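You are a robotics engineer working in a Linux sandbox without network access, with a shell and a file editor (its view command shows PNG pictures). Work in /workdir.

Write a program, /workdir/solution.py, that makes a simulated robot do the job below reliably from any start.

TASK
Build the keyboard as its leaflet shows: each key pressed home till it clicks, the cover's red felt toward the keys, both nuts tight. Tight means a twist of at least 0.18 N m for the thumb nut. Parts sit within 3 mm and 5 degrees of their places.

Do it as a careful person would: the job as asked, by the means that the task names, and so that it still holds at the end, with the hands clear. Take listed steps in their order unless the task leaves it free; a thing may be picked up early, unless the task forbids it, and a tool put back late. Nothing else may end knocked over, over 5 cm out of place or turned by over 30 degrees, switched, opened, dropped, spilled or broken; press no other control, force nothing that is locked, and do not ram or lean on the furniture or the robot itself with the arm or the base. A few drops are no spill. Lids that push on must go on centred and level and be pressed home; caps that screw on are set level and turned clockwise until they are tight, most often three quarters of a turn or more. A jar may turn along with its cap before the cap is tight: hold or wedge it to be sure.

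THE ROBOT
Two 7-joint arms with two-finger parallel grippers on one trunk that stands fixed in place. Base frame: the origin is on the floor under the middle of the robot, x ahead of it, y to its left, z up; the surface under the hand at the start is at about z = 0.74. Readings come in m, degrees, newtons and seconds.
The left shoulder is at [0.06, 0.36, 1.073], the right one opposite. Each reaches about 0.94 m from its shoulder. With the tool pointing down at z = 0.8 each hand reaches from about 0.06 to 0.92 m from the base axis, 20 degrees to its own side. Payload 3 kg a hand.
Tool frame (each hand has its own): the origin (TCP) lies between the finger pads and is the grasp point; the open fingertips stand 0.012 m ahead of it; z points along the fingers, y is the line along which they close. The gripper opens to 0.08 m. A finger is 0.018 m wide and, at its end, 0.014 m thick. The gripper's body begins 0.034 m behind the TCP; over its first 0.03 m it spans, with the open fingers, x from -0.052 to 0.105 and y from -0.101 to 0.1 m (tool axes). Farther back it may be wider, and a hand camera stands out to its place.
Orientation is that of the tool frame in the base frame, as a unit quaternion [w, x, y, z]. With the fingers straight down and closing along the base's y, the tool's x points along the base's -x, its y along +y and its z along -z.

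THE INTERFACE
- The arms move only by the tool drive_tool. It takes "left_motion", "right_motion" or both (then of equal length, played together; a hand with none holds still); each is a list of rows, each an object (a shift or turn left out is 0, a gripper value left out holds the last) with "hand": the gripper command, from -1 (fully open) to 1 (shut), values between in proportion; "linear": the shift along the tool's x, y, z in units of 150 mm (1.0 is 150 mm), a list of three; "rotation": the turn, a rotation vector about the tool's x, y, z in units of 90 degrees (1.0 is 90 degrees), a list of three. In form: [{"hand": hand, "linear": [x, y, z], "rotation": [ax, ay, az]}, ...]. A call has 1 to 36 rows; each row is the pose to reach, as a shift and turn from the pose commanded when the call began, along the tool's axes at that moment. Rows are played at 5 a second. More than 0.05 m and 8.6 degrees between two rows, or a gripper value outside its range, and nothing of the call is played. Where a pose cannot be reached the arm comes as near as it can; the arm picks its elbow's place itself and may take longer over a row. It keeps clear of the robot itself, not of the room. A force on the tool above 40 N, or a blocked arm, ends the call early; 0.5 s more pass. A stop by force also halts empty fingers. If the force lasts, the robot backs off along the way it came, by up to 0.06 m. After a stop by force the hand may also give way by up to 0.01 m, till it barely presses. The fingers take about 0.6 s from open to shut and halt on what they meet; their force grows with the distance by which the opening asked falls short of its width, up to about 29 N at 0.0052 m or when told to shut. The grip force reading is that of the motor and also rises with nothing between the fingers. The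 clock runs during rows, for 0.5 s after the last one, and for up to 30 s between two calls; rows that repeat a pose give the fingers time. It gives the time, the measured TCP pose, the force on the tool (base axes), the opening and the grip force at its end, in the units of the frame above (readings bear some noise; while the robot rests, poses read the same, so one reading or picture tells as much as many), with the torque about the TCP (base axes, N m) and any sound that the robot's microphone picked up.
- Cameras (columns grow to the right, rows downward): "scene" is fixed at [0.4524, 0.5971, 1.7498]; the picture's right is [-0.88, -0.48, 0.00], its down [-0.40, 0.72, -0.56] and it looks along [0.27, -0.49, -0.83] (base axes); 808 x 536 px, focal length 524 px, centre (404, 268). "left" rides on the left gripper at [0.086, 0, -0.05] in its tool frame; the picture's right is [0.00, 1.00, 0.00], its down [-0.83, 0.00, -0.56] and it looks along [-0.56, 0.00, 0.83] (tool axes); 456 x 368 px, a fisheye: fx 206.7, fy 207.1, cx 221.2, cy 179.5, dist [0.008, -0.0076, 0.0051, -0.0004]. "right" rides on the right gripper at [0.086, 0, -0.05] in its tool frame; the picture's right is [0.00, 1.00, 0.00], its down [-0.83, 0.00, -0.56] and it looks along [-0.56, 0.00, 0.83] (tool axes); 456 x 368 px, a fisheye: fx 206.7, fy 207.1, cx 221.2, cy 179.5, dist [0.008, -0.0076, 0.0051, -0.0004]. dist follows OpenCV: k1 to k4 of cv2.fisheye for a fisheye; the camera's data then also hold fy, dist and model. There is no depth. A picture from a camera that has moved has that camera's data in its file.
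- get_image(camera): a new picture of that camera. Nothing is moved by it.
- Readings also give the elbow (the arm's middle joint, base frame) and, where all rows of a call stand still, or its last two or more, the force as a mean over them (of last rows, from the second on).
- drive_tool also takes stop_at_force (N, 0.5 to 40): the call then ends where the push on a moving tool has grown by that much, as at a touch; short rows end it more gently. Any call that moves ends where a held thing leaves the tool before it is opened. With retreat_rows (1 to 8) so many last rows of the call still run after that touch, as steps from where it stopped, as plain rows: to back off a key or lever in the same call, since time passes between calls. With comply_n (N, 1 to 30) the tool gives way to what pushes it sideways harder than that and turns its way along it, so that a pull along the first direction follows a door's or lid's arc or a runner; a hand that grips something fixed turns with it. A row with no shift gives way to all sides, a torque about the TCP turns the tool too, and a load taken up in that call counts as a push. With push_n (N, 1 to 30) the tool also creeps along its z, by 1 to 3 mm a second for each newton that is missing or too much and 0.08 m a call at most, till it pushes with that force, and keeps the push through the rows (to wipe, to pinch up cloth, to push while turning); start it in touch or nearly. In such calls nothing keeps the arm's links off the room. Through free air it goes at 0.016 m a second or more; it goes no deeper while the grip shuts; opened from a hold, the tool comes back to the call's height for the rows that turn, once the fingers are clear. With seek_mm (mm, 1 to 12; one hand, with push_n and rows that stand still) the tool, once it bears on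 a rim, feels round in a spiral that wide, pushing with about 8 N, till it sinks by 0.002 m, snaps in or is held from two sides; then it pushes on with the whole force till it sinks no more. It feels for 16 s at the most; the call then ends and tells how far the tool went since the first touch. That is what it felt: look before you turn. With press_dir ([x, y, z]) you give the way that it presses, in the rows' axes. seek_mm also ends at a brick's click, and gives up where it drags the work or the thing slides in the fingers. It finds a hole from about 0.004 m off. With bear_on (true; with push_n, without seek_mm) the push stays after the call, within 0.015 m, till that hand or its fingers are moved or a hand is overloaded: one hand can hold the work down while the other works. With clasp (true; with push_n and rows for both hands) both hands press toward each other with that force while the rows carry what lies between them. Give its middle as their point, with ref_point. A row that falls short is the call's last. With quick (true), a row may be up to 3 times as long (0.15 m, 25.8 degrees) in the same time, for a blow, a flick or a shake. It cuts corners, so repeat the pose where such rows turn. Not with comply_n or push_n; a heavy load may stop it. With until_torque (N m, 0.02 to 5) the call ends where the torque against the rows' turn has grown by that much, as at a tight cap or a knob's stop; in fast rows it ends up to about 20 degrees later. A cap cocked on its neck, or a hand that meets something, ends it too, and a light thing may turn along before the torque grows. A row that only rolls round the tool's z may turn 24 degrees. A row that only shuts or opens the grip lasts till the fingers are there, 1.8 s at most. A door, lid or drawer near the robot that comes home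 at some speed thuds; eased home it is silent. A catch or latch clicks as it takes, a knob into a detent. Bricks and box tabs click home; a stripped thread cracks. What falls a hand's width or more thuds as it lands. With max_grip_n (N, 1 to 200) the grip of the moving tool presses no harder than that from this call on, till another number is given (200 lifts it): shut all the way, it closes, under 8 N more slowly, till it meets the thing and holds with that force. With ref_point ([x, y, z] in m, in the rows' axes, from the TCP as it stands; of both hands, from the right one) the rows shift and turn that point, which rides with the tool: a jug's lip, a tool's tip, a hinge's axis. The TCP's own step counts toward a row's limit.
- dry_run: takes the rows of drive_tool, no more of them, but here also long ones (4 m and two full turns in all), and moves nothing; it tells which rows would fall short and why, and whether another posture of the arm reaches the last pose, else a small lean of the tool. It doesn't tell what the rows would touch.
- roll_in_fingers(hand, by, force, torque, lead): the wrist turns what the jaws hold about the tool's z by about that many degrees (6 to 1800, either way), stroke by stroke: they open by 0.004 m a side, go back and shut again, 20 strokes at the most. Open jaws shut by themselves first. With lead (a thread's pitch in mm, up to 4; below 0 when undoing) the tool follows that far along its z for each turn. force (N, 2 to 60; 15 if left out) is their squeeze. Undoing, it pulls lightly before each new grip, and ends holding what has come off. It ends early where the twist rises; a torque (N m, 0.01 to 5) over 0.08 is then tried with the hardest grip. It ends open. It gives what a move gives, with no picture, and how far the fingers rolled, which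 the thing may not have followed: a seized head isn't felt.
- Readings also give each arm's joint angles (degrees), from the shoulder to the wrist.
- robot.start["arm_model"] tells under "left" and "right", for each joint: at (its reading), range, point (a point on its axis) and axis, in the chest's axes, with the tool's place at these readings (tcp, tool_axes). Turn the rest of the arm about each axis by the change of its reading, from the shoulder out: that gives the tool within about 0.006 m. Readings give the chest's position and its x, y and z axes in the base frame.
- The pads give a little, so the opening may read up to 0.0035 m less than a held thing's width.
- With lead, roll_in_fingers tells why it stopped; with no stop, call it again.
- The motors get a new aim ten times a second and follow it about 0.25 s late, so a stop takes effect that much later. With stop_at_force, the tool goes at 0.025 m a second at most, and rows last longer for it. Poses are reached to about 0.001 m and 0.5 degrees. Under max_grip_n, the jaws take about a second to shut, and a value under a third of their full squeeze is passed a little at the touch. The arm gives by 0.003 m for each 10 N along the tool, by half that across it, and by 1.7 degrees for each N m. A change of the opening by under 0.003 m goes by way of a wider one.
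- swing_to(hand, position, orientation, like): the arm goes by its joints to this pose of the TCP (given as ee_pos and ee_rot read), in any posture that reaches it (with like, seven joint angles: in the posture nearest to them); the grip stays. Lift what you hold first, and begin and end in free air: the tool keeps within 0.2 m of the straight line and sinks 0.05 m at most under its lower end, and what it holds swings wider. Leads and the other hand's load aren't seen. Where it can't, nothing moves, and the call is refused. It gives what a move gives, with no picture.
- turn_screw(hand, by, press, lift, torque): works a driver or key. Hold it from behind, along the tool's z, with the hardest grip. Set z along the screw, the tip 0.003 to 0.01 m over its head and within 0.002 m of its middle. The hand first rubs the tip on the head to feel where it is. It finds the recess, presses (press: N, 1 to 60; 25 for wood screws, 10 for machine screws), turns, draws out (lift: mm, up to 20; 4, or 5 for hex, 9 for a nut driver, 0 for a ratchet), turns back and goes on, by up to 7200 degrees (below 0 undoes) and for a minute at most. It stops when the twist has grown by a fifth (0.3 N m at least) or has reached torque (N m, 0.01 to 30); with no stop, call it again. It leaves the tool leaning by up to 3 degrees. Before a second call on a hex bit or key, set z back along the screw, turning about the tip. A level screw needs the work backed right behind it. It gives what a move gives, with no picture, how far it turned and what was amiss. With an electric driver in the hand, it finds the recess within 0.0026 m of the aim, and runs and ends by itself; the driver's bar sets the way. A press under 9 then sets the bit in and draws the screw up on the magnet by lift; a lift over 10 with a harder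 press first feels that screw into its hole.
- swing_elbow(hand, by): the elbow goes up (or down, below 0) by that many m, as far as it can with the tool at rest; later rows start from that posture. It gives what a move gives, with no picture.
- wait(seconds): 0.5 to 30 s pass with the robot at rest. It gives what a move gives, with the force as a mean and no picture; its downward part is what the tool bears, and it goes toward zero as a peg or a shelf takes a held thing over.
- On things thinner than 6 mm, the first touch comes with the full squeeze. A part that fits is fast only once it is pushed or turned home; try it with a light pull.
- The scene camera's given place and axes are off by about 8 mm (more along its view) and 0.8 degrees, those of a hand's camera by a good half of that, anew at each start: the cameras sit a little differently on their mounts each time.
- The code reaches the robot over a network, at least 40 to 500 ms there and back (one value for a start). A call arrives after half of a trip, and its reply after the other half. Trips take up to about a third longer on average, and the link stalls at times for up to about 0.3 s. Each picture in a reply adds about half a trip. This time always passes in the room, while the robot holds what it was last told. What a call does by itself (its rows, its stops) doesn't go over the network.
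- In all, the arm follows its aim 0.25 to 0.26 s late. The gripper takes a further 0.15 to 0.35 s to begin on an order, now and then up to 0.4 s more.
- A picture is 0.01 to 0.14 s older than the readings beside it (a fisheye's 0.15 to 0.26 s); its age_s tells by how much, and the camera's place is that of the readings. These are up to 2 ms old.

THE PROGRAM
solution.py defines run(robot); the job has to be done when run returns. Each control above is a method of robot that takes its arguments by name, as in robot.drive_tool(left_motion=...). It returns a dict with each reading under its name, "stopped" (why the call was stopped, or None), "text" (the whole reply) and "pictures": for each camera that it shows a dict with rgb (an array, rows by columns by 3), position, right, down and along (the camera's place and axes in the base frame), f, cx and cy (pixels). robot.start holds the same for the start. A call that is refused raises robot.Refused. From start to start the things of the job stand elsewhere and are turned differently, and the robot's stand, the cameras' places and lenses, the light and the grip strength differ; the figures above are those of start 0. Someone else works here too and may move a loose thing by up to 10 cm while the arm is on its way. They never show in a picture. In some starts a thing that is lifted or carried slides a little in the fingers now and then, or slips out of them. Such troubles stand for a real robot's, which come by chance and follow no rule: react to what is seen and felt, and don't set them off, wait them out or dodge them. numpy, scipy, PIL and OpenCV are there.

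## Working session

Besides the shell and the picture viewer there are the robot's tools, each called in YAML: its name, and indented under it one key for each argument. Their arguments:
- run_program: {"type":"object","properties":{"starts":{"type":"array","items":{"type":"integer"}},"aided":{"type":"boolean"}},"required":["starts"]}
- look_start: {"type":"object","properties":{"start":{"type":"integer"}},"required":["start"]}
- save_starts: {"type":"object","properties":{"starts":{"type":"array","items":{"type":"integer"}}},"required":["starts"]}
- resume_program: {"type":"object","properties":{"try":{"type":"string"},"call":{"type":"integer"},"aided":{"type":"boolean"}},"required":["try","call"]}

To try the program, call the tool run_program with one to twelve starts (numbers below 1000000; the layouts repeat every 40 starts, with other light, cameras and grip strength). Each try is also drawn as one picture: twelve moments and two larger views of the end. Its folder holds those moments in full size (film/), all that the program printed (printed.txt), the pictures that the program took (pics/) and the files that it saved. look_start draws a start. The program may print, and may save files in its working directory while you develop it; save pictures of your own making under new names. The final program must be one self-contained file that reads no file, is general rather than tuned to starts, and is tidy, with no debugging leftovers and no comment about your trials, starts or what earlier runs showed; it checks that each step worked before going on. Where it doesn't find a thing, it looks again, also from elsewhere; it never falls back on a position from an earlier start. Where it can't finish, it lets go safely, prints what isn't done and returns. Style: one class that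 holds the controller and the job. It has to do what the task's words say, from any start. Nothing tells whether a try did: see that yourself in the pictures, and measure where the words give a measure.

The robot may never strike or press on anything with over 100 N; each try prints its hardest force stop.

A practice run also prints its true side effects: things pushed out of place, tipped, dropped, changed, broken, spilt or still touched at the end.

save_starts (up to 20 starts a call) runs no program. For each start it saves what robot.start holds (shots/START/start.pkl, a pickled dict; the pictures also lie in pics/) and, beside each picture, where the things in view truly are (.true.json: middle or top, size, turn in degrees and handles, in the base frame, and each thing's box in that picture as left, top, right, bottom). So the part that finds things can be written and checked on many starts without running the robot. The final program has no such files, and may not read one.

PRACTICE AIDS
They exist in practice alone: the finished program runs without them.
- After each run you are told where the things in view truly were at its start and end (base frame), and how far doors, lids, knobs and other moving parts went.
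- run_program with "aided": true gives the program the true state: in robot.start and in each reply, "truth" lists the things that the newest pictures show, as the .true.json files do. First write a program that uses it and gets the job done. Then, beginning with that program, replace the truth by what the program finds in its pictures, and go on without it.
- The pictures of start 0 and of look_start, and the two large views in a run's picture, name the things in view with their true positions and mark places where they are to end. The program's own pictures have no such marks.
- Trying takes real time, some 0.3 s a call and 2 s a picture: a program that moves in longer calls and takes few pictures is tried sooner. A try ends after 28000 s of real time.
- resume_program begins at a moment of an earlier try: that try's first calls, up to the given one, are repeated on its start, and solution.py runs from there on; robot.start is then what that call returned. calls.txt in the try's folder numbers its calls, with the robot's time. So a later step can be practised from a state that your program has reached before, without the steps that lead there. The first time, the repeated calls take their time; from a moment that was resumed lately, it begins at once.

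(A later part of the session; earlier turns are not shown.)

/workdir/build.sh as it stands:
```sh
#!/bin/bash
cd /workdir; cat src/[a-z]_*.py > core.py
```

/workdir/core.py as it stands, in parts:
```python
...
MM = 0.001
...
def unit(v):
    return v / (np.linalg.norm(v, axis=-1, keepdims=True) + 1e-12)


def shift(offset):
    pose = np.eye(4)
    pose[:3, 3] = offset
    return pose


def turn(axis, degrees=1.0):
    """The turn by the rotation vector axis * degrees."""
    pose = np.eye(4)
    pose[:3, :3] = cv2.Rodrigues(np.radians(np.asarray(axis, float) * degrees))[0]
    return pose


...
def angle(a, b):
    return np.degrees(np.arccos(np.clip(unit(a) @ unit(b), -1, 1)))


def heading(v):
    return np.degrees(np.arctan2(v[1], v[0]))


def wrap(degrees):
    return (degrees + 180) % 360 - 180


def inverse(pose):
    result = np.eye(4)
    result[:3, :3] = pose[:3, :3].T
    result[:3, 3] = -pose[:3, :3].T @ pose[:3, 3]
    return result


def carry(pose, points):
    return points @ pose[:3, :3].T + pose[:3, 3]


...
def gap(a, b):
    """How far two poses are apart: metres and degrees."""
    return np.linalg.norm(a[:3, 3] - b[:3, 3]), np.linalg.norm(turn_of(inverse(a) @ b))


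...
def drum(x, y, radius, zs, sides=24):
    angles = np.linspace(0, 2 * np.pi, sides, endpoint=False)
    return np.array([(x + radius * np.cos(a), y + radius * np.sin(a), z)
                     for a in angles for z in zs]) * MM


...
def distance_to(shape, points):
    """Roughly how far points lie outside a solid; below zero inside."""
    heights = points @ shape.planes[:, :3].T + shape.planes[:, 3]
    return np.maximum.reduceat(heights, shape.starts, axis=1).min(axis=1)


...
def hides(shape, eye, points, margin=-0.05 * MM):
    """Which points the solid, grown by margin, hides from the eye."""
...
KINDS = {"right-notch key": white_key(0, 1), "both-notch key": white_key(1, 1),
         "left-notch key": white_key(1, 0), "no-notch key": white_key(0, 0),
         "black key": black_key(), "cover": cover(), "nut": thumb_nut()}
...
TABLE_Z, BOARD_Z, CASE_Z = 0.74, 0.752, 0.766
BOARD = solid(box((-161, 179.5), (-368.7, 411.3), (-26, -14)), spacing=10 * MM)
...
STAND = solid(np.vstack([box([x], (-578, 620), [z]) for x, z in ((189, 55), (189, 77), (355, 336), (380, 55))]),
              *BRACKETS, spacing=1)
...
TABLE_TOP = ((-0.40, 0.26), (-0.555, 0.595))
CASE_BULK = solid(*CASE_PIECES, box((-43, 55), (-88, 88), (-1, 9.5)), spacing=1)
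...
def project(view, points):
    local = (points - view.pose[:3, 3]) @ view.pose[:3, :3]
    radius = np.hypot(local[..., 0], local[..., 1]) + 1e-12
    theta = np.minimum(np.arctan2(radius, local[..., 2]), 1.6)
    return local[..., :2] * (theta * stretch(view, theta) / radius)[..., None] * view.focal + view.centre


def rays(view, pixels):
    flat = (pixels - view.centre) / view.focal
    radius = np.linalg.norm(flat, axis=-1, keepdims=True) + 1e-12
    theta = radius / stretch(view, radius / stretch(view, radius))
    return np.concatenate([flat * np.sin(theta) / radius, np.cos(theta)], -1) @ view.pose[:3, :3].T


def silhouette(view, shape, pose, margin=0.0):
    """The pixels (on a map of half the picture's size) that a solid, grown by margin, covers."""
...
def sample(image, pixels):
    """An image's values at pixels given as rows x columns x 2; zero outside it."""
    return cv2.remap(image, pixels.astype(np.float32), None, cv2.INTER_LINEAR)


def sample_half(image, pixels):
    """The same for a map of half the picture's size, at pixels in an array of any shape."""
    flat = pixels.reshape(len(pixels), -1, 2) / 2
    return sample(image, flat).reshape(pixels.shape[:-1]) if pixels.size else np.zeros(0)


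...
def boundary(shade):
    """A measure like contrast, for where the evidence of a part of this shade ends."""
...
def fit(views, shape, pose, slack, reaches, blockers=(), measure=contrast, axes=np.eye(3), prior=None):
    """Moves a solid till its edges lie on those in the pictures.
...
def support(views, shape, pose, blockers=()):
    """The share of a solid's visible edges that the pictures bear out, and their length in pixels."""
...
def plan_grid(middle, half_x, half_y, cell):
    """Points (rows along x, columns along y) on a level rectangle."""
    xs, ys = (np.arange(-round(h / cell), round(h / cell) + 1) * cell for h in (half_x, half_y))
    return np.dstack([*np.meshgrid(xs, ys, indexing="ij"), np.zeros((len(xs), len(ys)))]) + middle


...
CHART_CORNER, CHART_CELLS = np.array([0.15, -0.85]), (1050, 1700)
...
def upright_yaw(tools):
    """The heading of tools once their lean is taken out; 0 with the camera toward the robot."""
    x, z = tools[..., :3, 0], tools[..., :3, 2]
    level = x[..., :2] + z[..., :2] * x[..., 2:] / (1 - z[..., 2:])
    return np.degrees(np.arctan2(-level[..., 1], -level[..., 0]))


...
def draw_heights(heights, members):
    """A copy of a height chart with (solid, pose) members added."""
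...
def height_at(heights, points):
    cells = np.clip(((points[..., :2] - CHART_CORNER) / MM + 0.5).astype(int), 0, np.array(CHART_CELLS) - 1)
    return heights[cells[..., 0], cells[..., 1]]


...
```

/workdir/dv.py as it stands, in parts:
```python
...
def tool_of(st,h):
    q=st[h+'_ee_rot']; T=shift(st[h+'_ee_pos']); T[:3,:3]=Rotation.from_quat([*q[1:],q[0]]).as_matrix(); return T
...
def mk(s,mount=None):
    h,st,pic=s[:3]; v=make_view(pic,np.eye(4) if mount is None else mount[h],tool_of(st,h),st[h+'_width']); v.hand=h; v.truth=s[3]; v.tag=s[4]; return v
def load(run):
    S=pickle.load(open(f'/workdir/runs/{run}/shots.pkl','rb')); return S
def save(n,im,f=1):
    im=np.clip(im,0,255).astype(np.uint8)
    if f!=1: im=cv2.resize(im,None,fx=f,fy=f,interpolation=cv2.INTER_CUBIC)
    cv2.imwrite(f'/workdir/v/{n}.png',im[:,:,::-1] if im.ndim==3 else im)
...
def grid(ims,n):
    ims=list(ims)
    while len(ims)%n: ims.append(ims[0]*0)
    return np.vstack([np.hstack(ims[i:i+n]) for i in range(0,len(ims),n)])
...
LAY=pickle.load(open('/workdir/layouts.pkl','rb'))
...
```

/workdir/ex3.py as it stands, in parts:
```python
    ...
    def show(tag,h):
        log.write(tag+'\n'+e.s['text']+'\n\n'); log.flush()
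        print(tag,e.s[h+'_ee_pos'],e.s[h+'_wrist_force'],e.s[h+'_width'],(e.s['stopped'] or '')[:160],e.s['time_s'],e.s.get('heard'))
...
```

View /workdir/v/a.png

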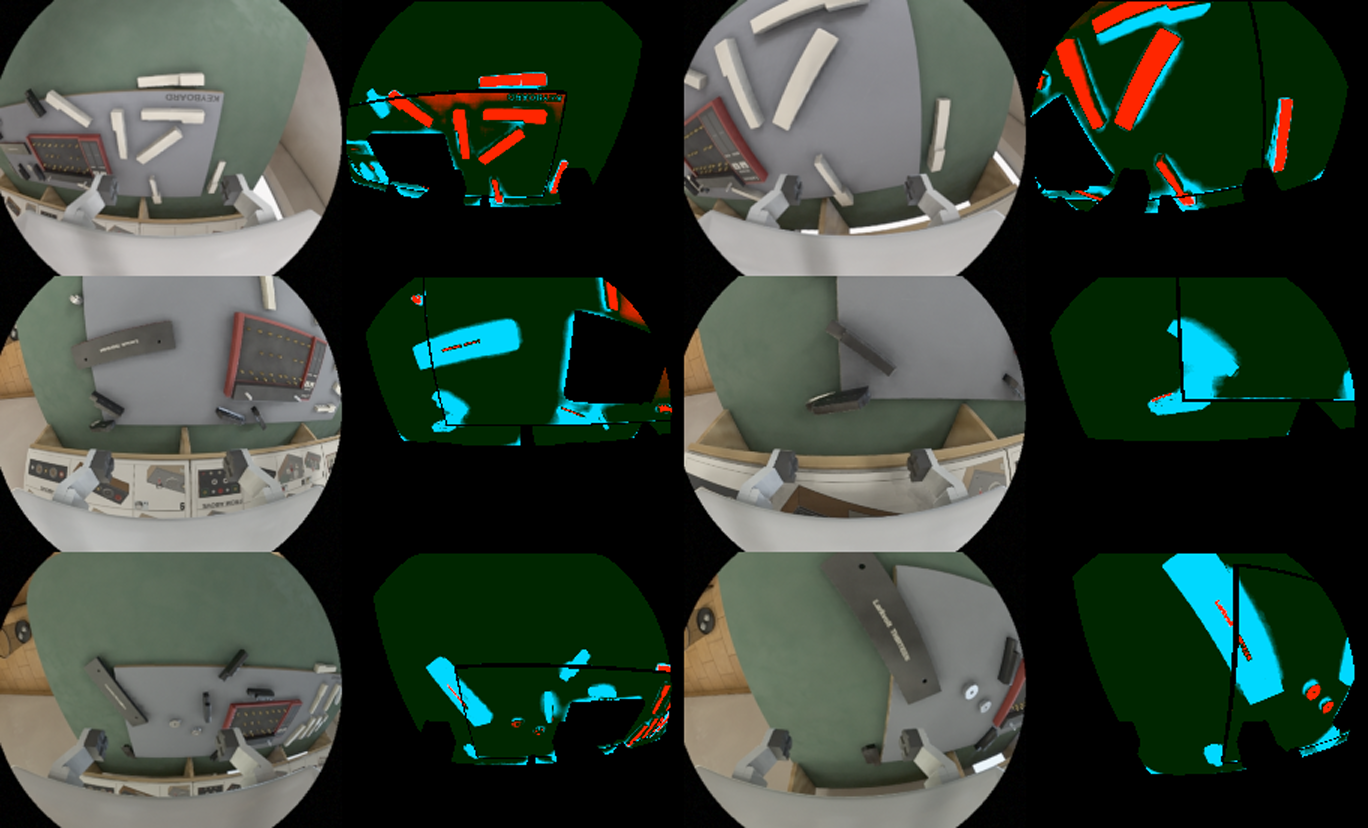

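```bash
cd /workdir && cat > src/f_find.py <<'E'
# ---------------------------------------------------------------- finding the loose parts

# Seen from above: each family's length, least and greatest width (mm), and the ways it can lie.
FOOTPRINTS = {"cover": (186, 42, 58), "white": (116, 12, 30), "black": (72, 12, 38), "nut": (17, 14, 32)}
LYING = {"cover": [np.eye(4), turn(X, 180)],
         "white": [np.eye(4), turn(X, 90), turn(X, -90)],
         "black": [np.eye(4), turn(X, 90), turn(X, -90)],
         "nut": [np.eye(4), turn(X, 180), turn(Y, 90)]}
NAMES = {family: [name for name, kind in KINDS.items() if kind.family == family] for family in FOOTPRINTS}


def ramp(values, low, high):
    return np.clip((values - low) / (high - low), 0, 1)


def plain_colour(colours, mask):
    """The colour that a plain surface has all over a picture, whatever lies on it."""
    size, colours, mask = mask.shape[::-1], colours[::2, ::2], mask[::2, ::2]
    u, v = np.mgrid[-1:1:mask.shape[0] * 1j, -1:1:mask.shape[1] * 1j]
    terms = np.dstack([1 + 0 * u, u, v, u * u, u * v, v * v])
    plain = np.median(colours[mask], axis=0) + 0 * colours
    for tolerance in (0.4, 0.25, 0.15, 0.1):
        weighted = terms[mask].T * np.exp(-(abs(colours - plain)[mask].max(axis=1) / tolerance) ** 2)
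        plain = plain + terms @ np.linalg.solve(weighted @ terms[mask] + 0.3 * np.eye(6), weighted @ (colours - plain)[mask])
    for blur, tolerance in ((10, 0.14), (6, 0.1), (4, 0.08)):
        weight = mask * np.exp(-(abs(colours - plain).max(axis=2) / tolerance) ** 4)
        total = cv2.GaussianBlur((colours - plain) * weight[..., None], (0, 0), blur)
        plain = plain + total / (cv2.GaussianBlur(weight, (0, 0), blur)[..., None] + 0.03)
    return cv2.resize(plain.astype(np.float32), size)


def weigh_evidence(view, case, built):
    """Adds to a view the maps of where it shows something light or dark on the board or the table."""
    colours = np.log(view.rgb[::2, ::2] + 6)
    eye, directions = carry(inverse(case), view.pose[:3, 3]), view.rays.reshape(-1, 3) @ case[:3, :3]
    top, foot = (eye + directions * (case[2, 3] - height + eye[2]) / np.maximum(-directions[:, 2:], 0.05)
                 for height in (BOARD_Z, TABLE_Z))
    usable = (directions[:, 2] < -0.25) & ~hides(STAND, eye, foot, 3 * MM)
    for axis, (low, high) in enumerate(TABLE_TOP):
        usable &= (foot[:, axis] > low) & (foot[:, axis] < high)
    usable = usable.reshape(view.free.shape) & (view.free > 0.5)
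    for shape, pose in built:
        usable &= ~silhouette(view, shape, pose, 2.5 * MM)
    board = usable & (distance_to(BOARD, top - 5 * MM * Z) < -1.5 * MM).reshape(usable.shape)
    table = usable & ~hides(BOARD, eye, foot, 2 * MM).reshape(usable.shape)
    light, dark, view.known = np.zeros((3, *usable.shape), np.float32)
    if board.sum() > 200:
        lighter = (colours - plain_colour(colours, board)).mean(axis=2)
        light += board * ramp(lighter, 0.06, 0.22)
        dark += board * ramp(lighter, -0.15, -0.75)
        view.known += board
    if table.sum() > 200:
        change = colours - plain_colour(colours, table)
        paler, lighter = change @ np.array([0.5, -1, 0.5], np.float32), change.mean(axis=2)
        other = np.maximum(ramp(paler, 0.04, 0.11), ramp(abs(lighter + 0.1), 0.5, 0.7))
        light += table * other * ramp(lighter, 0.1, 0.35)
        dark += table * other * ramp(lighter, 0.45, 0.25)
        view.known += table
    view.evidence = {"light": light, "dark": dark}


def settle(kind, pose, heights, spans=(0.25, 0.12, 0.03, 0.006), bias=np.zeros(3)):
    """The pose in which a part comes to rest when let down; bias shifts its centre of mass."""
    tilts = np.array(list(itertools.product(np.linspace(-1, 1, 13), repeat=2)))
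    for span in spans:
        middle, points = carry(pose, kind.middle) + bias, carry(pose, kind.shape.points)
        lifts = (height_at(heights, points) - points[:, 2] - span * tilts @ (points - middle)[:, :2].T).max(axis=1)
        best = np.argmin(lifts + span * MM * np.linalg.norm(tilts, axis=1))
        tip = turn(np.degrees(span * np.cross([*tilts[best], 0], Z)))
        pose = shift(middle + lifts[best] * Z) @ tip @ shift(-middle) @ pose
    return pose


def resting_poses(kind, pose, heights):
    """How a part may rest at a place: near the board's edge it may lie level or tipped."""
    poses = [settle(kind, pose, heights)]
    if np.ptp(height_at(heights, carry(pose, 1.2 * kind.shape.points))) > 2 * MM:
        for way in (X, -X, Y, -Y):
            other = settle(kind, pose, heights, bias=min(8 * MM, kind.size.max() / 8) * way)
            if all(gap(other, known)[1] > 3 for known in poses):
                poses.append(other)
    return poses


def nearest_views(views, point, count=3):
    """The views that show a point best."""
    def worth(view):
        offset = view.pose[:3, 3] - point
        around = point + drum(0, 0, 25, [0], sides=8)
        return sample_half(view.free, project(view, around)).mean() ** 2 * offset[2] / (offset @ offset)
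    worths = np.array([worth(view) for view in views])
    return [views[i] for i in np.argsort(-worths)[:count] if worths[i] > 0.45 * worths.max()]


def filling(views, kind, pose):
    """How much of a part's outline the views show filled with its shade, and how much of its surroundings."""
    sums = np.full((2, 2), [0, 1e-6])
    for view in views:
        inside = silhouette(view, kind.shape, pose)
        around = ndimage.binary_dilation(inside, iterations=4) & ~ndimage.binary_dilation(inside)
        sums += [((view.evidence[kind.shade] * view.known)[mask].sum(), view.known[mask].sum()) for mask in (inside, around)]
    return sums[:, 0] / sums[:, 1]


def hole_darkness(views, kind, pose):
    """How much darker than their surroundings the holes look that a part should show."""
    found = [0.0]
    for view, (place, normal) in itertools.product(views, kind.holes):
        eye = carry(inverse(pose), view.pose[:3, 3])
        if unit(eye - place) @ normal > 0.4:
            pixels = project(view, carry(pose, place + np.array([drum(0, 0, r, [0], sides=8) for r in (1, 4.2)])))
            if sample_half(view.free, pixels).min() > 0.9:
                middle, around = np.median(np.log(sample(view.rgb, pixels).mean(axis=2) + 6), axis=1)
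                found.append(np.clip(around - middle, -0.1, 0.5))
    return sum(found) / max(len(found) - 1, 1)


def judged(views, name, pose, blockers):
    """A part as a guess, with a score for how well the views bear it out."""
    kind = KINDS[name]
    borne, length = support(views, kind.shape, pose, blockers)
    inside, around = filling(views, kind, pose)
    holes = hole_darkness(views, kind, pose)
    return Record(name=name, pose=pose, borne=borne, length=length, inside=inside, around=around,
                  score=borne + 0.3 * (inside - around) + (0.4 * (holes - 0.12) if holes else 0))


def fit_resting(views, name, pose, heights, blockers, rough=False):
    """Fits a part that rests on the ground to the views."""
    kind = KINDS[name]
    if rough:
        pose = fit(views, kind.shape, pose, (15, 15, 0.3, 0.3, 0.3, 10), (9, 6, 4), blockers, boundary(kind.shade))
        pose = settle(kind, pose, heights, (0.05, 0.01))
    level = min(angle(Z, way * axis) for axis in pose[:3, :3].T for way in (1, -1)) < 1.5
    slack = (4, 4, 0.3, 0.3, 0.3, 4) if level else (4, 4, 1, 2, 2, 4)
    return fit(views, kind.shape, pose, slack, (4, 3, 2, 1.5), blockers)


def variants(name, pose):
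    """The parts and poses that have much the same outline as the given one."""
    family = KINDS[name].family
    turns = {"white": [turn(X, 180)], "cover": [turn(Z, 180)], "nut": [turn(X, 180)]}.get(family, [])
    if name == "no-notch key":
        turns += [turn(Z, 180), turn(Y, 180)]
    return [(other, pose @ way) for other in NAMES[family] for way in [np.eye(4)] + turns]


def identify(views, family, place, yaw, heights, blockers):
    """The part of a family, and its pose, that best explains what the views show at a place."""
    guesses = []
    for rest, flip in itertools.product(LYING[family], (0, 90, 180, 270) if family == "nut" else (0, 180)):
        if flip and family in ("cover", "nut") and abs(rest[2, 2]) > 0.5:
            continue
        name = NAMES[family][1 % len(NAMES[family])]
        for pose in resting_poses(KINDS[name], shift(place) @ turn(Z, yaw + flip) @ rest, heights):
            guesses.append(judged(views, name, fit_resting(views, name, pose, heights, blockers, rough=True), blockers))
    guesses.sort(key=lambda guess: -guess.score)
    for guess in guesses[:3]:
        guesses += [judged(views, name, fit_resting(views, name, pose, heights, blockers), blockers)
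                    for name, rough in variants(guess.name, guess.pose) for pose in [settle(KINDS[name], rough, heights, (0.03, 0.006))]]
    return max(guesses, key=lambda guess: guess.score)


def evidence_from_above(views, shade, points):
    """What the views together say about points just over the ground; near views count most."""
    total, weights = 0, 1
    for view in views:
        pixels = project(view, points) / 2
        offsets = view.pose[:3, 3] - points
        weight = (offsets[..., 2] / np.sum(offsets ** 2, axis=-1)) ** 4
        weights = weights + weight * sample(view.known, pixels)
        total = total + weight * sample(view.unexplained[shade], pixels)
    return (total / weights).astype(np.float32)


def likely_places(seen, family):
    """Yields the cells (2 mm) of a plan that look like a part's middle, with its heading and likeness."""
    length, inner, outer = FOOTPRINTS[family]
    x, y, _ = (plan_grid(np.zeros(3), *[(length / 2 + 16) * MM] * 2, 2 * MM) / MM).transpose(2, 0, 1)
    yaws, scores = np.arange(0, 180, 180 if family == "nut" else 6), []
    for yaw in np.radians(yaws):
        along, across = abs(x * np.cos(yaw) + y * np.sin(yaw)), abs(y * np.cos(yaw) - x * np.sin(yaw))
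        inside = (along < length / 2) & (across < inner / 2)
        around = (along < length / 2 + 14) & (across < outer / 2 + 8) & ((along > length / 2 + 6) | (across > outer / 2))
        scores.append(cv2.filter2D(seen, -1, (inside / inside.sum() - 0.7 * around / around.sum()).astype(np.float32)))
    best = np.max(scores, axis=0)
    rows, columns = np.nonzero((best == ndimage.maximum_filter(best, 9)) & (best > 0.18))
    for row, column in sorted(zip(rows, columns), key=lambda cell: -best[cell]):
        yield row, column, yaws[np.argmax([score[row, column] for score in scores])], best[row, column]


def explain(views, part):
    """Takes a known part out of what the views leave unexplained."""
    for view in views:
        covered = silhouette(view, KINDS[part.name].shape, part.pose, 4 * MM)
        for evidence in view.unexplained.values():
            evidence[covered] = 0


def search(views, grid, heights, built, known, wanted):
    """Looks over a plan grid for parts besides the known ones; wanted gives how many of each family."""
    found = []
    grid[..., 2] = height_at(heights, grid) + 8 * MM
    for view in views:
        view.unexplained = {shade: evidence.copy() for shade, evidence in view.evidence.items()}
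    for part in known:
        explain(views, part)
    for family, count in wanted.items():
        shade, (length, _, _), tries = KINDS[NAMES[family][0]].shade, FOOTPRINTS[family], count + 3
        places = likely_places(evidence_from_above(views, shade, grid), family) if count > 0 else ()
        for row, column, yaw, likeness in places:
            near = nearest_views(views, grid[row, column])
            line = grid[row, column] + np.outer(np.linspace(-0.45, 0.45, 15) * length * MM, turn(Z, yaw)[:3, 0])
            if not count or not tries or evidence_from_above(near, shade, line[None]).mean() < 0.7 * likeness:
                continue
            blockers = built + [(KINDS[part.name].shape, part.pose) for part in known + found
                                if gap(part.pose, shift(grid[row, column]))[0] < 0.15]
            part, tries = identify(near, family, grid[row, column], yaw, heights, blockers), tries - 1
            DEBUG(family, grid[row, column], yaw, likeness, part)
            if part.borne > 0.3 and part.inside - part.around > 0.15:
                found.append(part)
                explain(views, part)
                count -= 1
    return found


E
./build.sh; cat > t27.py <<'E'
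import core
from dv import *
cal=pickle.load(open('cal.pkl','rb')); ims=[]
FAM={'white piano key':'white','black piano key':'black','hinge cover':'cover','thumb nut':'nut'}
def match(part,T):
    c=[t for t in T if FAM.get(t['name'])==KINDS[part.name].family]; t=min(c,key=lambda t:np.linalg.norm(t['centre']-part.pose[:3,3]))
    return f"d {np.round((part.pose[:3,3]-t['centre'])*1000).astype(int)} yaw {wrap(heading(part.pose[:3,0])-t['yaw']-90):.0f} tilt {angle(part.pose[:3,2],Z):.0f}/{t['tilt']}"
def desc(p): return f'{p.name[:7]} sc {p.score:.2f} b {p.borne:.2f} in {p.inside:.2f} ar {p.around:.2f} L {p.length:.0f}'
if __name__=='__main__':
  for n in map(int,sys.argv[1:]):
    S,_=load(f'005_start{n}'); C,M=cal[n]; T=LAY[n][1]; t=time.time()
    core.DEBUG=lambda f,p,y,l,part: print(f'  {l:.2f}',desc(part),match(part,T))
    V=[mk(s,M) for s in S if s[4]=='survey']
    for v in V: weigh_evidence(v,C,[(CASE_BULK,C)])
    H=draw_heights(np.full(CHART_CELLS,TABLE_Z,np.float32),[(BOARD,C)]); t1=time.time()
    g=carry(C,plan_grid(np.array([-.07,.02,0]),.33,.58,.002))
    F=search(V,g,H,[(CASE_BULK,C),(STAND,C)],[],{'cover':1,'white':8,'black':5,'nut':2}); print(n,len(F),'%.1f %.1f'%(t1-t,time.time()-t1))
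    for v in V: v.unexplained=v.evidence
    L,D=evidence_from_above(V,'light',g),evidence_from_above(V,'dark',g); im=(255*np.dstack([L,D*.7,D])).astype(np.uint8).copy()
    for p in F:
        for u in (carry(inverse(C)@p.pose,KINDS[p.name].shape.points)[:,:2]-[-.4,-.56])/.002: 
            if 0<=u[0]<330 and 0<=u[1]<580: im[int(u[0]+.5),int(u[1]+.5)]=255,255,0
    ims.append(im[::-1,::-1])
  save('a' if '2' in sys.argv else 'b',grid(ims,1))
E
export OMP_NUM_THREADS=1 OPENBLAS_NUM_THREADS=1; (python3 t27.py 2 4 13 > o1.txt 2>&1 &  python3 t27.py 18 28 35 > o2.txt 2>&1; wait); cat o1.txt o2.txt; python3 -c "
import cv2,numpy as np; cv2.imwrite('v/a.png',np.hstack([cv2.imread('v/a.png'),cv2.imread('v/b.png')]))"
```

```text
  0.71 cover sc 0.12 b 0.14 in 0.22 ar 0.27 L 1242 d [-7 -2  0] yaw 95 tilt 180/0
  0.45 cover sc 0.17 b 0.16 in 0.31 ar 0.28 L 1058 d [-28 -66   0] yaw 179 tilt 180/0
  0.38 cover sc 0.16 b 0.22 in 0.07 ar 0.29 L 984 d [55 76  0] yaw -1 tilt 180/0
  0.37 cover sc 0.13 b 0.17 in 0.17 ar 0.30 L 1119 d [ 62 -51   0] yaw 24 tilt 180/0
  0.99 both-no sc 1.11 b 0.81 in 0.99 ar 0.00 L 527 d [-2  0  0] yaw 90 tilt 90/90
  0.97 left-no sc 1.00 b 0.73 in 0.89 ar 0.00 L 750 d [-2  0  0] yaw 1 tilt 0/0
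  0.96 no-notc sc 1.01 b 0.75 in 0.85 ar 0.00 L 710 d [-2 -1  0] yaw -180 tilt 0/0
  0.93 right-n sc 1.05 b 0.78 in 0.92 ar 0.01 L 547 d [-2  0  0] yaw -0 tilt 0/0
  0.93 both-no sc 1.08 b 0.80 in 0.93 ar 0.00 L 730 d [-2 -1  0] yaw 89 tilt 90/90
  0.84 right-n sc 1.07 b 0.81 in 0.88 ar 0.00 L 604 d [-3  0  0] yaw -0 tilt 0/0
  0.81 both-no sc 0.99 b 0.75 in 0.79 ar 0.00 L 647 d [-2 -1  0] yaw -0 tilt 0/0
  0.81 left-no sc 0.86 b 0.64 in 0.77 ar 0.04 L 543 d [-4  1  2] yaw -0 tilt 89/0
  0.96 black k sc 0.74 b 0.47 in 0.90 ar 0.01 L 618 d [-1  3  0] yaw -179 tilt 91/90
  0.91 black k sc 0.78 b 0.55 in 0.90 ar 0.13 L 513 d [-1  0  0] yaw 1 tilt 0/0
  0.87 black k sc 0.76 b 0.56 in 0.90 ar 0.24 L 780 d [-2  0  0] yaw 0 tilt 0/0
  0.85 black k sc 0.72 b 0.48 in 0.87 ar 0.08 L 700 d [-1  0  0] yaw -0 tilt 0/0
  0.76 black k sc 0.67 b 0.47 in 0.79 ar 0.13 L 724 d [-2  0  0] yaw -0 tilt 0/0
  0.96 nut sc 0.95 b 0.70 in 0.86 ar 0.00 L 246 d [-2  0  0] yaw -149 tilt 0/0
  0.91 nut sc 0.95 b 0.72 in 0.78 ar 0.00 L 273 d [-2  0  0] yaw -158 tilt 0/0
2 15 1.6 35.9
  0.60 cover sc 0.09 b 0.09 in 0.19 ar 0.17 L 1270 d [-5  7  0] yaw -90 tilt 180/0
  0.37 cover sc 0.09 b 0.12 in 0.04 ar 0.13 L 1175 d [ 57 -81  -2] yaw 173 tilt 174/0
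  0.32 cover sc 0.16 b 0.15 in 0.31 ar 0.28 L 1056 d [ 41 -36   0] yaw 49 tilt 180/0
  0.32 cover sc 0.12 b 0.13 in 0.09 ar 0.14 L 978 d [143 -81  -2] yaw 45 tilt 173/0
  0.95 right-n sc 0.97 b 0.71 in 0.86 ar 0.00 L 760 d [0 1 0] yaw 0 tilt 0/0
  0.93 right-n sc 0.90 b 0.64 in 0.87 ar 0.01 L 641 d [-2  1  0] yaw -0 tilt 0/0
  0.92 left-no sc 0.94 b 0.68 in 0.87 ar 0.00 L 635 d [0 0 0] yaw 2 tilt 10/10
  0.89 no-notc sc 1.00 b 0.73 in 0.92 ar 0.00 L 593 d [0 1 2] yaw 178 tilt 18/11
  0.89 left-no sc 1.07 b 0.81 in 0.89 ar 0.00 L 654 d [-1 -1  0] yaw -0 tilt 0/0
  0.87 both-no sc 1.06 b 0.83 in 0.78 ar 0.00 L 714 d [-1  0  0] yaw -0 tilt 0/0
  0.87 both-no sc 0.98 b 0.73 in 0.83 ar 0.00 L 758 d [-1  0  0] yaw -1 tilt 0/0
  0.86 both-no sc 0.90 b 0.67 in 0.77 ar 0.00 L 742 d [-1  0  0] yaw -1 tilt 0/0
  0.98 black k sc 0.77 b 0.51 in 0.91 ar 0.02 L 599 d [-1 -1  4] yaw 178 tilt 98/90
  0.96 black k sc 0.70 b 0.43 in 0.88 ar 0.00 L 680 d [-1  0  1] yaw 179 tilt 88/90
  0.89 black k sc 0.65 b 0.46 in 0.71 ar 0.08 L 679 d [-1 -1  0] yaw -1 tilt 0/0
  0.85 black k sc 0.66 b 0.46 in 0.77 ar 0.11 L 570 d [-1  1  1] yaw -6 tilt 24/21
  0.68 black k sc 0.35 b 0.21 in 0.63 ar 0.17 L 906 d [-124   22   13] yaw -27 tilt 6/90
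  0.63 black k sc 0.70 b 0.51 in 0.67 ar 0.07 L 821 d [-1  0  0] yaw 2 tilt 0/0
  0.91 nut sc 0.86 b 0.63 in 0.81 ar 0.03 L 168 d [-1  0  0] yaw -132 tilt 0/180
  0.83 nut sc 0.96 b 0.70 in 0.87 ar 0.00 L 163 d [-2 -1  0] yaw -1 tilt 0/0
4 15 1.4 41.5
  0.76 cover sc 0.08 b 0.07 in 0.21 ar 0.16 L 1275 d [-1  0  0] yaw -86 tilt 180/0
  0.44 cover sc 0.18 b 0.16 in 0.33 ar 0.27 L 530 d [165 272   0] yaw 69 tilt 180/0
  0.38 cover sc 0.17 b 0.20 in 0.19 ar 0.27 L 1005 d [157 -43   0] yaw 131 tilt 180/0
  0.38 cover sc 0.17 b 0.13 in 0.22 ar 0.09 L 939 d [188 -70  -6] yaw -50 tilt 166/0
  0.96 right-n sc 1.05 b 0.79 in 0.85 ar 0.00 L 782 d [-1  1  0] yaw 1 tilt 0/0
  0.94 right-n sc 0.94 b 0.69 in 0.88 ar 0.04 L 471 d [-1  3  0] yaw 1 tilt 90/0
  0.91 right-n sc 0.96 b 0.69 in 0.91 ar 0.02 L 585 d [-2  2  0] yaw 3 tilt 107/14
  0.91 both-no sc 1.02 b 0.78 in 0.82 ar 0.00 L 732 d [-2  1  0] yaw 0 tilt 0/0
  0.91 both-no sc 1.11 b 0.85 in 0.86 ar 0.00 L 771 d [-1  0  0] yaw 0 tilt 0/0
  0.86 both-no sc 1.00 b 0.76 in 0.79 ar 0.00 L 810 d [-1  0  0] yaw 0 tilt 0/0
  0.85 no-notc sc 1.10 b 0.84 in 0.88 ar 0.00 L 701 d [0 1 0] yaw -0 tilt 0/0
  0.77 right-n sc 1.06 b 0.83 in 0.77 ar 0.00 L 685 d [-1  1  0] yaw 0 tilt 0/0
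  0.91 black k sc 0.72 b 0.46 in 0.92 ar 0.05 L 608 d [-2  3 -1] yaw 1 tilt 10/13
  0.85 black k sc 0.77 b 0.55 in 0.88 ar 0.15 L 694 d [0 1 0] yaw 0 tilt 0/0
  0.79 black k sc 0.77 b 0.51 in 0.95 ar 0.11 L 661 d [-1  2  0] yaw 2 tilt 17/17
  0.68 black k sc 0.57 b 0.41 in 0.91 ar 0.38 L 825 d [-136   97   -9] yaw 46 tilt 90/0
  0.68 black k sc 0.65 b 0.46 in 0.83 ar 0.23 L 610 d [1 0 0] yaw -3 tilt 0/0
  0.95 nut sc 0.97 b 0.72 in 0.81 ar 0.00 L 221 d [0 1 0] yaw 75 tilt 0/0
  0.54 nut sc 0.66 b 0.49 in 0.59 ar 0.02 L 232 d [ 1 -1  2] yaw 91 tilt 118/90
13 15 1.2 40.0
  0.68 cover sc 0.11 b 0.09 in 0.23 ar 0.18 L 1125 d [-3 -1  0] yaw -91 tilt 180/0
  0.38 cover sc 0.08 b 0.08 in 0.13 ar 0.11 L 1141 d [ 95 -17   0] yaw -103 tilt 180/0
  0.34 cover sc 0.14 b 0.14 in 0.20 ar 0.19 L 946 d [191 160   0] yaw -103 tilt 180/0
  0.34 cover sc 0.25 b 0.26 in 0.11 ar 0.14 L 941 d [161 -87  -6] yaw 5 tilt 167/0
  0.98 right-n sc 1.13 b 0.85 in 0.93 ar 0.00 L 632 d [0 1 0] yaw 0 tilt 0/0
  0.97 both-no sc 1.02 b 0.73 in 0.96 ar 0.00 L 581 d [-2  1  2] yaw 2 tilt 87/0
  0.97 both-no sc 1.09 b 0.82 in 0.89 ar 0.00 L 778 d [ 0  1 -1] yaw 90 tilt 90/90
  0.92 no-notc sc 0.99 b 0.76 in 0.77 ar 0.00 L 590 d [0 1 0] yaw -0 tilt 0/0
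  0.89 left-no sc 1.03 b 0.75 in 0.94 ar 0.00 L 625 d [-1  1  0] yaw -1 tilt 8/8
  0.89 both-no sc 0.91 b 0.70 in 0.72 ar 0.00 L 536 d [-1  1  0] yaw 1 tilt 0/0
  0.87 left-no sc 1.10 b 0.84 in 0.84 ar 0.00 L 726 d [1 0 0] yaw 1 tilt 9/9
  0.85 both-no sc 1.02 b 0.77 in 0.85 ar 0.00 L 642 d [0 1 0] yaw 0 tilt 0/0
  0.95 black k sc 0.79 b 0.52 in 0.91 ar 0.02 L 743 d [0 2 0] yaw -1 tilt 0/0
  0.91 black k sc 0.84 b 0.60 in 0.85 ar 0.06 L 516 d [ 0  1 -1] yaw 156 tilt 103/104
  0.87 black k sc 0.74 b 0.50 in 0.90 ar 0.11 L 615 d [-1  1  0] yaw 1 tilt 0/0
  0.87 black k sc 0.78 b 0.54 in 0.91 ar 0.11 L 753 d [0 1 0] yaw 1 tilt 0/0
  0.73 black k sc 0.82 b 0.55 in 0.90 ar 0.02 L 588 d [-2  0  0] yaw -0 tilt 0/0
  0.98 nut sc 1.02 b 0.76 in 0.88 ar 0.00 L 170 d [0 1 0] yaw -94 tilt 0/0
  0.92 nut sc 0.97 b 0.72 in 0.83 ar 0.00 L 176 d [0 1 0] yaw -28 tilt 0/0
18 15 1.4 35.0
  0.58 cover sc 0.14 b 0.12 in 0.27 ar 0.21 L 1194 d [-1 -5  0] yaw 86 tilt 180/0
  0.44 cover sc 0.14 b 0.13 in 0.29 ar 0.24 L 1123 d [-7 33  0] yaw 83 tilt 180/0
  0.36 cover sc 0.17 b 0.15 in 0.34 ar 0.30 L 1058 d [47 28  0] yaw -40 tilt 180/0
  0.35 cover sc 0.17 b 0.18 in 0.28 ar 0.30 L 992 d [ 43 -21   0] yaw 54 tilt 180/0
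  0.93 left-no sc 1.13 b 0.87 in 0.87 ar 0.00 L 752 d [0 0 0] yaw 90 tilt 90/90
  0.93 right-n sc 1.08 b 0.83 in 0.83 ar 0.00 L 758 d [0 1 0] yaw 0 tilt 0/0
  0.93 right-n sc 0.93 b 0.68 in 0.84 ar 0.01 L 670 d [0 4 0] yaw -0 tilt 90/0
  0.89 right-n sc 1.08 b 0.83 in 0.85 ar 0.00 L 621 d [-1  0  1] yaw 8 tilt 92/90
  0.89 right-n sc 0.80 b 0.53 in 0.92 ar 0.02 L 624 d [0 1 1] yaw -2 tilt 90/0
  0.88 both-no sc 1.09 b 0.83 in 0.87 ar 0.00 L 541 d [0 1 0] yaw 0 tilt 0/0
  0.87 both-no sc 1.12 b 0.82 in 0.97 ar 0.00 L 529 d [-1  1  0] yaw 0 tilt 10/10
  0.82 both-no sc 0.99 b 0.76 in 0.77 ar 0.00 L 740 d [0 1 0] yaw -0 tilt 0/0
  0.96 black k sc 0.81 b 0.54 in 0.92 ar 0.00 L 662 d [-1  1  0] yaw -1 tilt 0/0
  0.91 black k sc 0.78 b 0.57 in 0.86 ar 0.14 L 642 d [0 1 0] yaw -1 tilt 0/0
  0.91 black k sc 0.73 b 0.47 in 0.91 ar 0.05 L 842 d [0 0 0] yaw 1 tilt 13/13
  0.72 black k sc 0.71 b 0.51 in 0.80 ar 0.13 L 641 d [0 1 0] yaw 0 tilt 0/0
  0.65 black k sc 0.45 b 0.30 in 0.78 ar 0.28 L 782 d [-90  61  -9] yaw -61 tilt 90/0
  0.64 black k sc 0.69 b 0.53 in 0.75 ar 0.20 L 735 d [0 1 0] yaw 0 tilt 0/0
  0.18 nut sc 0.41 b 0.38 in 0.15 ar 0.04 L 263 d [165  -7  13] yaw 122 tilt 90/59
  0.18 nut sc 0.39 b 0.35 in 0.15 ar 0.04 L 252 d [170  -7  13] yaw 121 tilt 90/59
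28 13 1.5 39.8
  0.73 cover sc 0.10 b 0.08 in 0.23 ar 0.17 L 1317 d [-2  0  1] yaw -89 tilt 177/10
  0.38 cover sc 0.13 b 0.17 in 0.08 ar 0.20 L 809 d [-24 232   1] yaw 39 tilt 180/10
  0.32 cover sc 0.20 b 0.16 in 0.22 ar 0.07 L 834 d [242 287   1] yaw -126 tilt 180/10
  0.32 cover sc 0.19 b 0.15 in 0.21 ar 0.09 L 789 d [261 283   1] yaw 44 tilt 180/10
  0.98 left-no sc 1.08 b 0.82 in 0.89 ar 0.00 L 723 d [-1 -1  0] yaw -0 tilt 0/0
  0.96 left-no sc 1.08 b 0.79 in 0.97 ar 0.02 L 486 d [ 1 -1  6] yaw -2 tilt 26/0
  0.96 both-no sc 1.08 b 0.80 in 0.93 ar 0.00 L 531 d [ 0  0 -1] yaw -90 tilt 90/90
  0.94 right-n sc 0.77 b 0.55 in 0.79 ar 0.03 L 529 d [1 2 5] yaw -180 tilt 90/0
  0.94 left-no sc 0.99 b 0.71 in 0.96 ar 0.04 L 753 d [ 1 -3 -2] yaw 0 tilt 86/9
  0.90 both-no sc 1.01 b 0.77 in 0.80 ar 0.00 L 496 d [-1 -1  0] yaw 1 tilt 0/0
  0.86 both-no sc 1.01 b 0.78 in 0.78 ar 0.00 L 853 d [ 0 -1  0] yaw 0 tilt 0/0
  0.85 no-notc sc 0.99 b 0.75 in 0.80 ar 0.00 L 614 d [-1 -1  0] yaw -179 tilt 0/0
  0.90 black k sc 0.79 b 0.55 in 0.88 ar 0.07 L 735 d [-1 -1  0] yaw -0 tilt 0/0
  0.90 black k sc 0.70 b 0.44 in 0.89 ar 0.02 L 558 d [-5 -2  5] yaw -179 tilt 113/90
  0.90 black k sc 0.78 b 0.53 in 0.90 ar 0.07 L 740 d [-1 -1  0] yaw -3 tilt 18/17
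  0.79 black k sc 0.77 b 0.58 in 0.81 ar 0.17 L 799 d [-1  0  0] yaw -0 tilt 0/0
  0.72 black k sc 0.41 b 0.26 in 0.97 ar 0.45 L 750 d [ -77 -241  -21] yaw -161 tilt 90/0
  0.71 black k sc 0.41 b 0.25 in 0.86 ar 0.34 L 818 d [ -96 -240  -18] yaw 69 tilt 103/0
  0.71 black k sc 0.68 b 0.44 in 0.90 ar 0.09 L 536 d [-2  0  0] yaw -3 tilt 0/0
  0.90 nut sc 0.77 b 0.57 in 0.66 ar 0.00 L 216 d [-1 -1  0] yaw -87 tilt 0/0
  0.86 nut sc 0.86 b 0.65 in 0.70 ar 0.00 L 244 d [-1 -1  0] yaw 145 tilt 0/0
35 15 1.4 42.0
```

View /workdir/v/a.png

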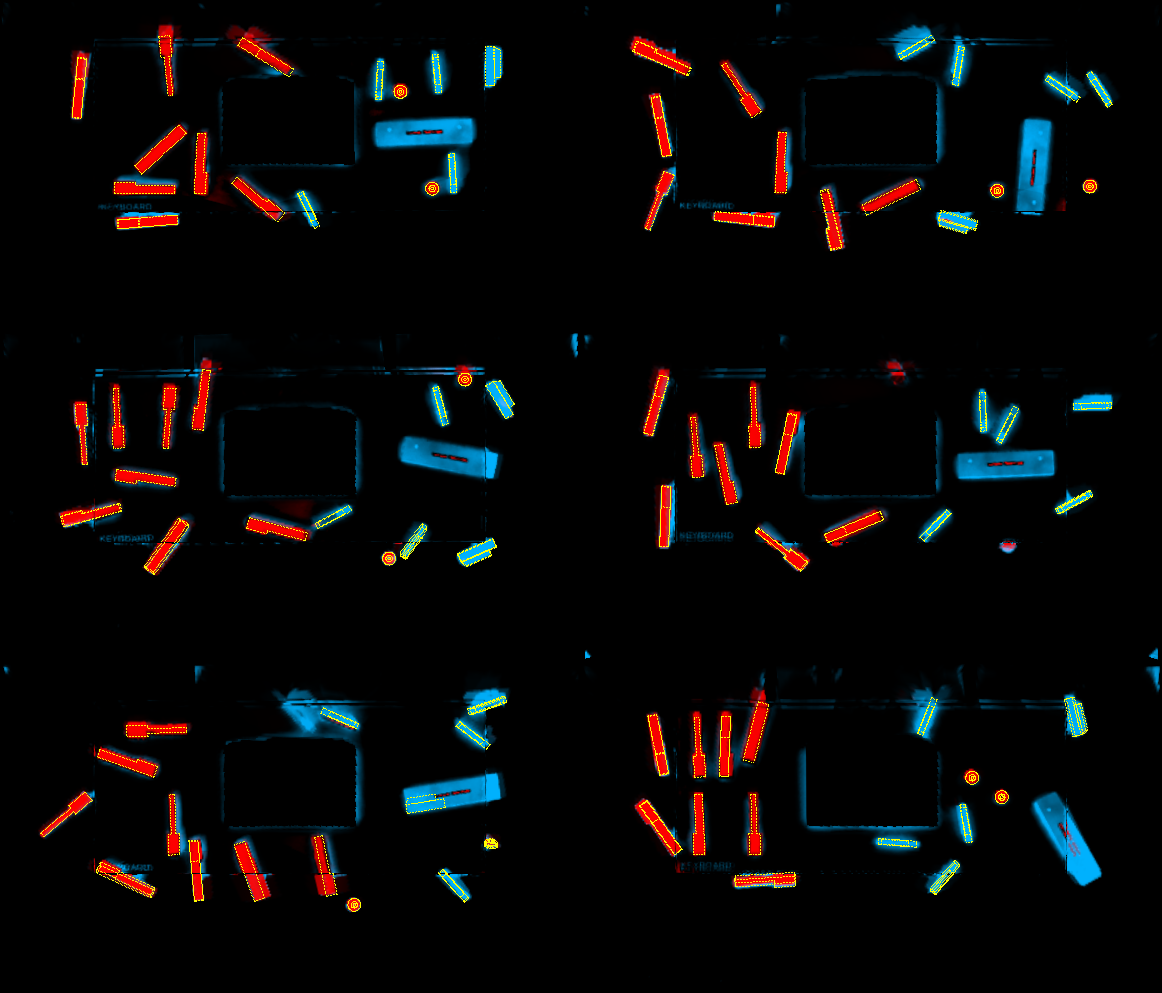

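```bash
cd /workdir && python3 - <<'E'
from dv import *
cal=pickle.load(open('cal.pkl','rb'))
for n in (2,28):
    S,_=load(f'005_start{n}'); C,M=cal[n]
    for s in S:
        if s[4]=='case':
            T=tool_of(s[1],s[0]); print(n,s[0],np.round(carry(inverse(C),T[:3,3])*1000),round(upright_yaw(T)),round(angle(T[:3,2],-Z)))
print(S[3][1].keys())
E
grep -h -A3 -i "dry" ex*.py | head -20; grep -rh -i "fall short" runs/*/printed.txt runs/*/log.txt | cut -c1-420 | head -4; grep -B1 -A16 -m1 "snap" runs/006_start0/log.txt | cut -c1-260 | head -30; grep "press\|^down" runs/007_start0/printed.txt | cut -c1-120 | head -28
```

```text
2 left [ 22. 123. 136.] 0 0
2 left [  0. 162. 104.] -80 0
2 right [ 20. 121. 134.] 0 0
2 right [  2.  82. 104.] 80 0
28 left [-34.  74. 130.] 0 0
28 left [-50. 110. 106.] -80 0
28 right [-31.  72. 132.] 0 0
28 right [-51.  32. 106.] 80 0
dict_keys(['stopped', 'text', 'time_s', 'left_ee_pos', 'left_ee_rot', 'left_wrist_force', 'left_mean force', 'left_moment', 'left_width', 'left_finger_force', 'left_joint angles', 'left_elbow', 'right_ee_pos', 'right_ee_rot', 'right_wrist_force', 'right_mean force', 'right_moment', 'right_width', 'right_finger_force', 'right_joint angles', 'right_elbow', "left joints allow a turn about the tool's z of", "right joints allow a turn about the tool's z of", 'chest position', 'chest axes', 'truth'])
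left hand would fall short: row 1 (row 1: joint 7 at its end (1 is at the shoulder); short by 0.296 m and 0.0 degrees; another posture of the arm reaches the last pose)
{'stopped': None, 'text': 'right hand would fall short: row 1 (row 1: the arm is stretched; short by 0.853 m and 0.0 degrees; no clear posture reaches the last pose from here)', 'right hand would fall short': 'row 1 (row 1: the arm is stretched; short by 0.853 m and 0.0 degrees; no clear posture reaches the last pose from here)', 'truth': [{'name': 'hinge cover', 'centre': [0.659, -0.326, 0.757], 'size': [0.191, 0.04
{'stopped': None, 'text': 'right hand would fall short: row 1 (row 1: the arm is stretched; short by 0.549 m and 0.0 degrees; no clear posture reaches the last pose from here)', 'right hand would fall short': 'row 1 (row 1: the arm is stretched; short by 0.549 m and 0.0 degrees; no clear posture reaches the last pose from here)', 'truth': [{'name': 'hinge cover', 'centre': [0.587, -0.326, 0.757], 'size': [0.191, 0.04
{'stopped': None, 'text': 'right hand would fall short: row 1 (row 1: the arm is stretched; short by 0.581 m and 0.0 degrees; no clear posture reaches the last pose from here)', 'right hand would fall short': 'row 1 (row 1: the arm is stretched; short by 0.581 m and 0.0 degrees; no clear posture reaches the last pose from here)', 'truth': [{'name': 'hinge cover', 'centre': [0.655, -0.37, 0.757], 'size': [0.191, 0.048
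chest axes: [[1.0, 0.0, 0.0], [0.0, 1.0, 0.0], [0.0, 0.0, 1.0]]
heard: snap

down
time_s: 26.3
left_ee_pos: [0.7049, 0.0136, 0.7895]
left_ee_rot: [0.001, -0.001, 1.0, 0.001]
left_wrist_force: [-2.1, 0.3, 3.1]
left_moment: [0.26, 0.03, 0.02]
left_width: 0.0153
left_finger_force: 28.5
left_joint angles: [28.8, 53.9, -0.7, 78.2, 0.6, 47.9, 28.1]
left_elbow: [0.327, 0.2124, 1.1944]
right_ee_pos: [0.45, -0.4532, 1.0005]
right_ee_rot: [0.0, 0.0, 1.0, 0.0]
right_wrist_force: [0.1, -0.5, 0.2]
right_moment: [0.0, 0.04, -0.01]
right_width: 0.08
press [0.7057, 0.0176, 0.8006] [0.1, 1.0, 0.2] 0.0  124.4 None
press [0.7057, 0.0179, 0.7997] [0.5, -0.2, 0.0] 0.0  125.4 None
press [0.7051, 0.0186, 0.7988] [0.3, 0.3, 0.1] 0.0  126.4 None
press [0.7056, 0.0182, 0.7974] [-0.7, -0.3, 0.9] 0.0  127.4 None
press [0.7056, 0.018, 0.7967] [0.0, -0.6, -0.3] 0.0  128.5 None
press [0.7056, 0.018, 0.7966] [-0.5, -0.3, 2.1] 0.0  129.5 None
press [0.7056, 0.0179, 0.7966] [-0.8, -0.3, 4.1] 0.0  130.5 None
press [0.7057, 0.018, 0.7966] [-4.4, 1.4, 7.1] 0.0  131.5 None
press [0.7056, 0.0181, 0.7966] [-3.1, 1.5, 8.4] 0.0  132.5 None
press [0.7057, 0.0181, 0.7966] [-5.9, 4.3, 12.0] 0.0  133.5 None
press [0.7057, 0.0181, 0.7966] [-6.3, 3.9, 12.1] 0.0  134.6 None
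press [0.7057, 0.0182, 0.7965] [-5.1, 4.3, 13.4] 0.0  135.6 None
down [0.731, -0.0246, 0.8189] [-0.6, -0.4, 0.1] 0.0099  155.0 None
down [0.7311, -0.0246, 0.8168] [0.8, -0.2, 0.3] 0.0099  156.0 None
down [0.7306, -0.0244, 0.8144] [-0.9, 0.2, -0.5] 0.0099  157.1 None
down [0.7306, -0.0243, 0.8122] [0.2, -0.1, 0.6] 0.0099  158.1 None
down [0.7306, -0.0242, 0.8111] [0.7, -1.2, -0.1] 0.0099  159.1 None
down [0.7306, -0.0241, 0.8085] [0.0, -1.4, 0.9] 0.0099  160.1 None
down [0.7311, -0.0242, 0.8063] [1.7, -1.1, -0.7] 0.0099  161.2 None
down [0.731, -0.0244, 0.8043] [0.5, -1.2, 0.6] 0.0099  162.2 None
down [0.7315, -0.025, 0.8022] [0.2, -0.2, 1.1] 0.0099  163.2 None
down [0.7312, -0.0244, 0.801] [-0.5, 0.2, 2.1] 0.0099  164.2 snap
down [0.7791, -0.0482, 0.8226] [-0.4, 0.7, -1.5] 0.0475  198.0 None
down [0.779, -0.0482, 0.82] [0.9, 1.0, -1.5] 0.0475  199.0 None
down [0.7782, -0.0484, 0.8179] [-0.2, 0.1, -0.3] 0.0475  200.0 None
down [0.7784, -0.0488, 0.8169] [0.7, -1.0, 0.9] 0.0475  201.1 None
down [0.7788, -0.0485, 0.8151] [0.3, -0.8, 3.2] 0.0477  202.1 None
down [0.7791, -0.0486, 0.8137] [1.2, -1.9, 3.1] 0.0474  203.1 None
```

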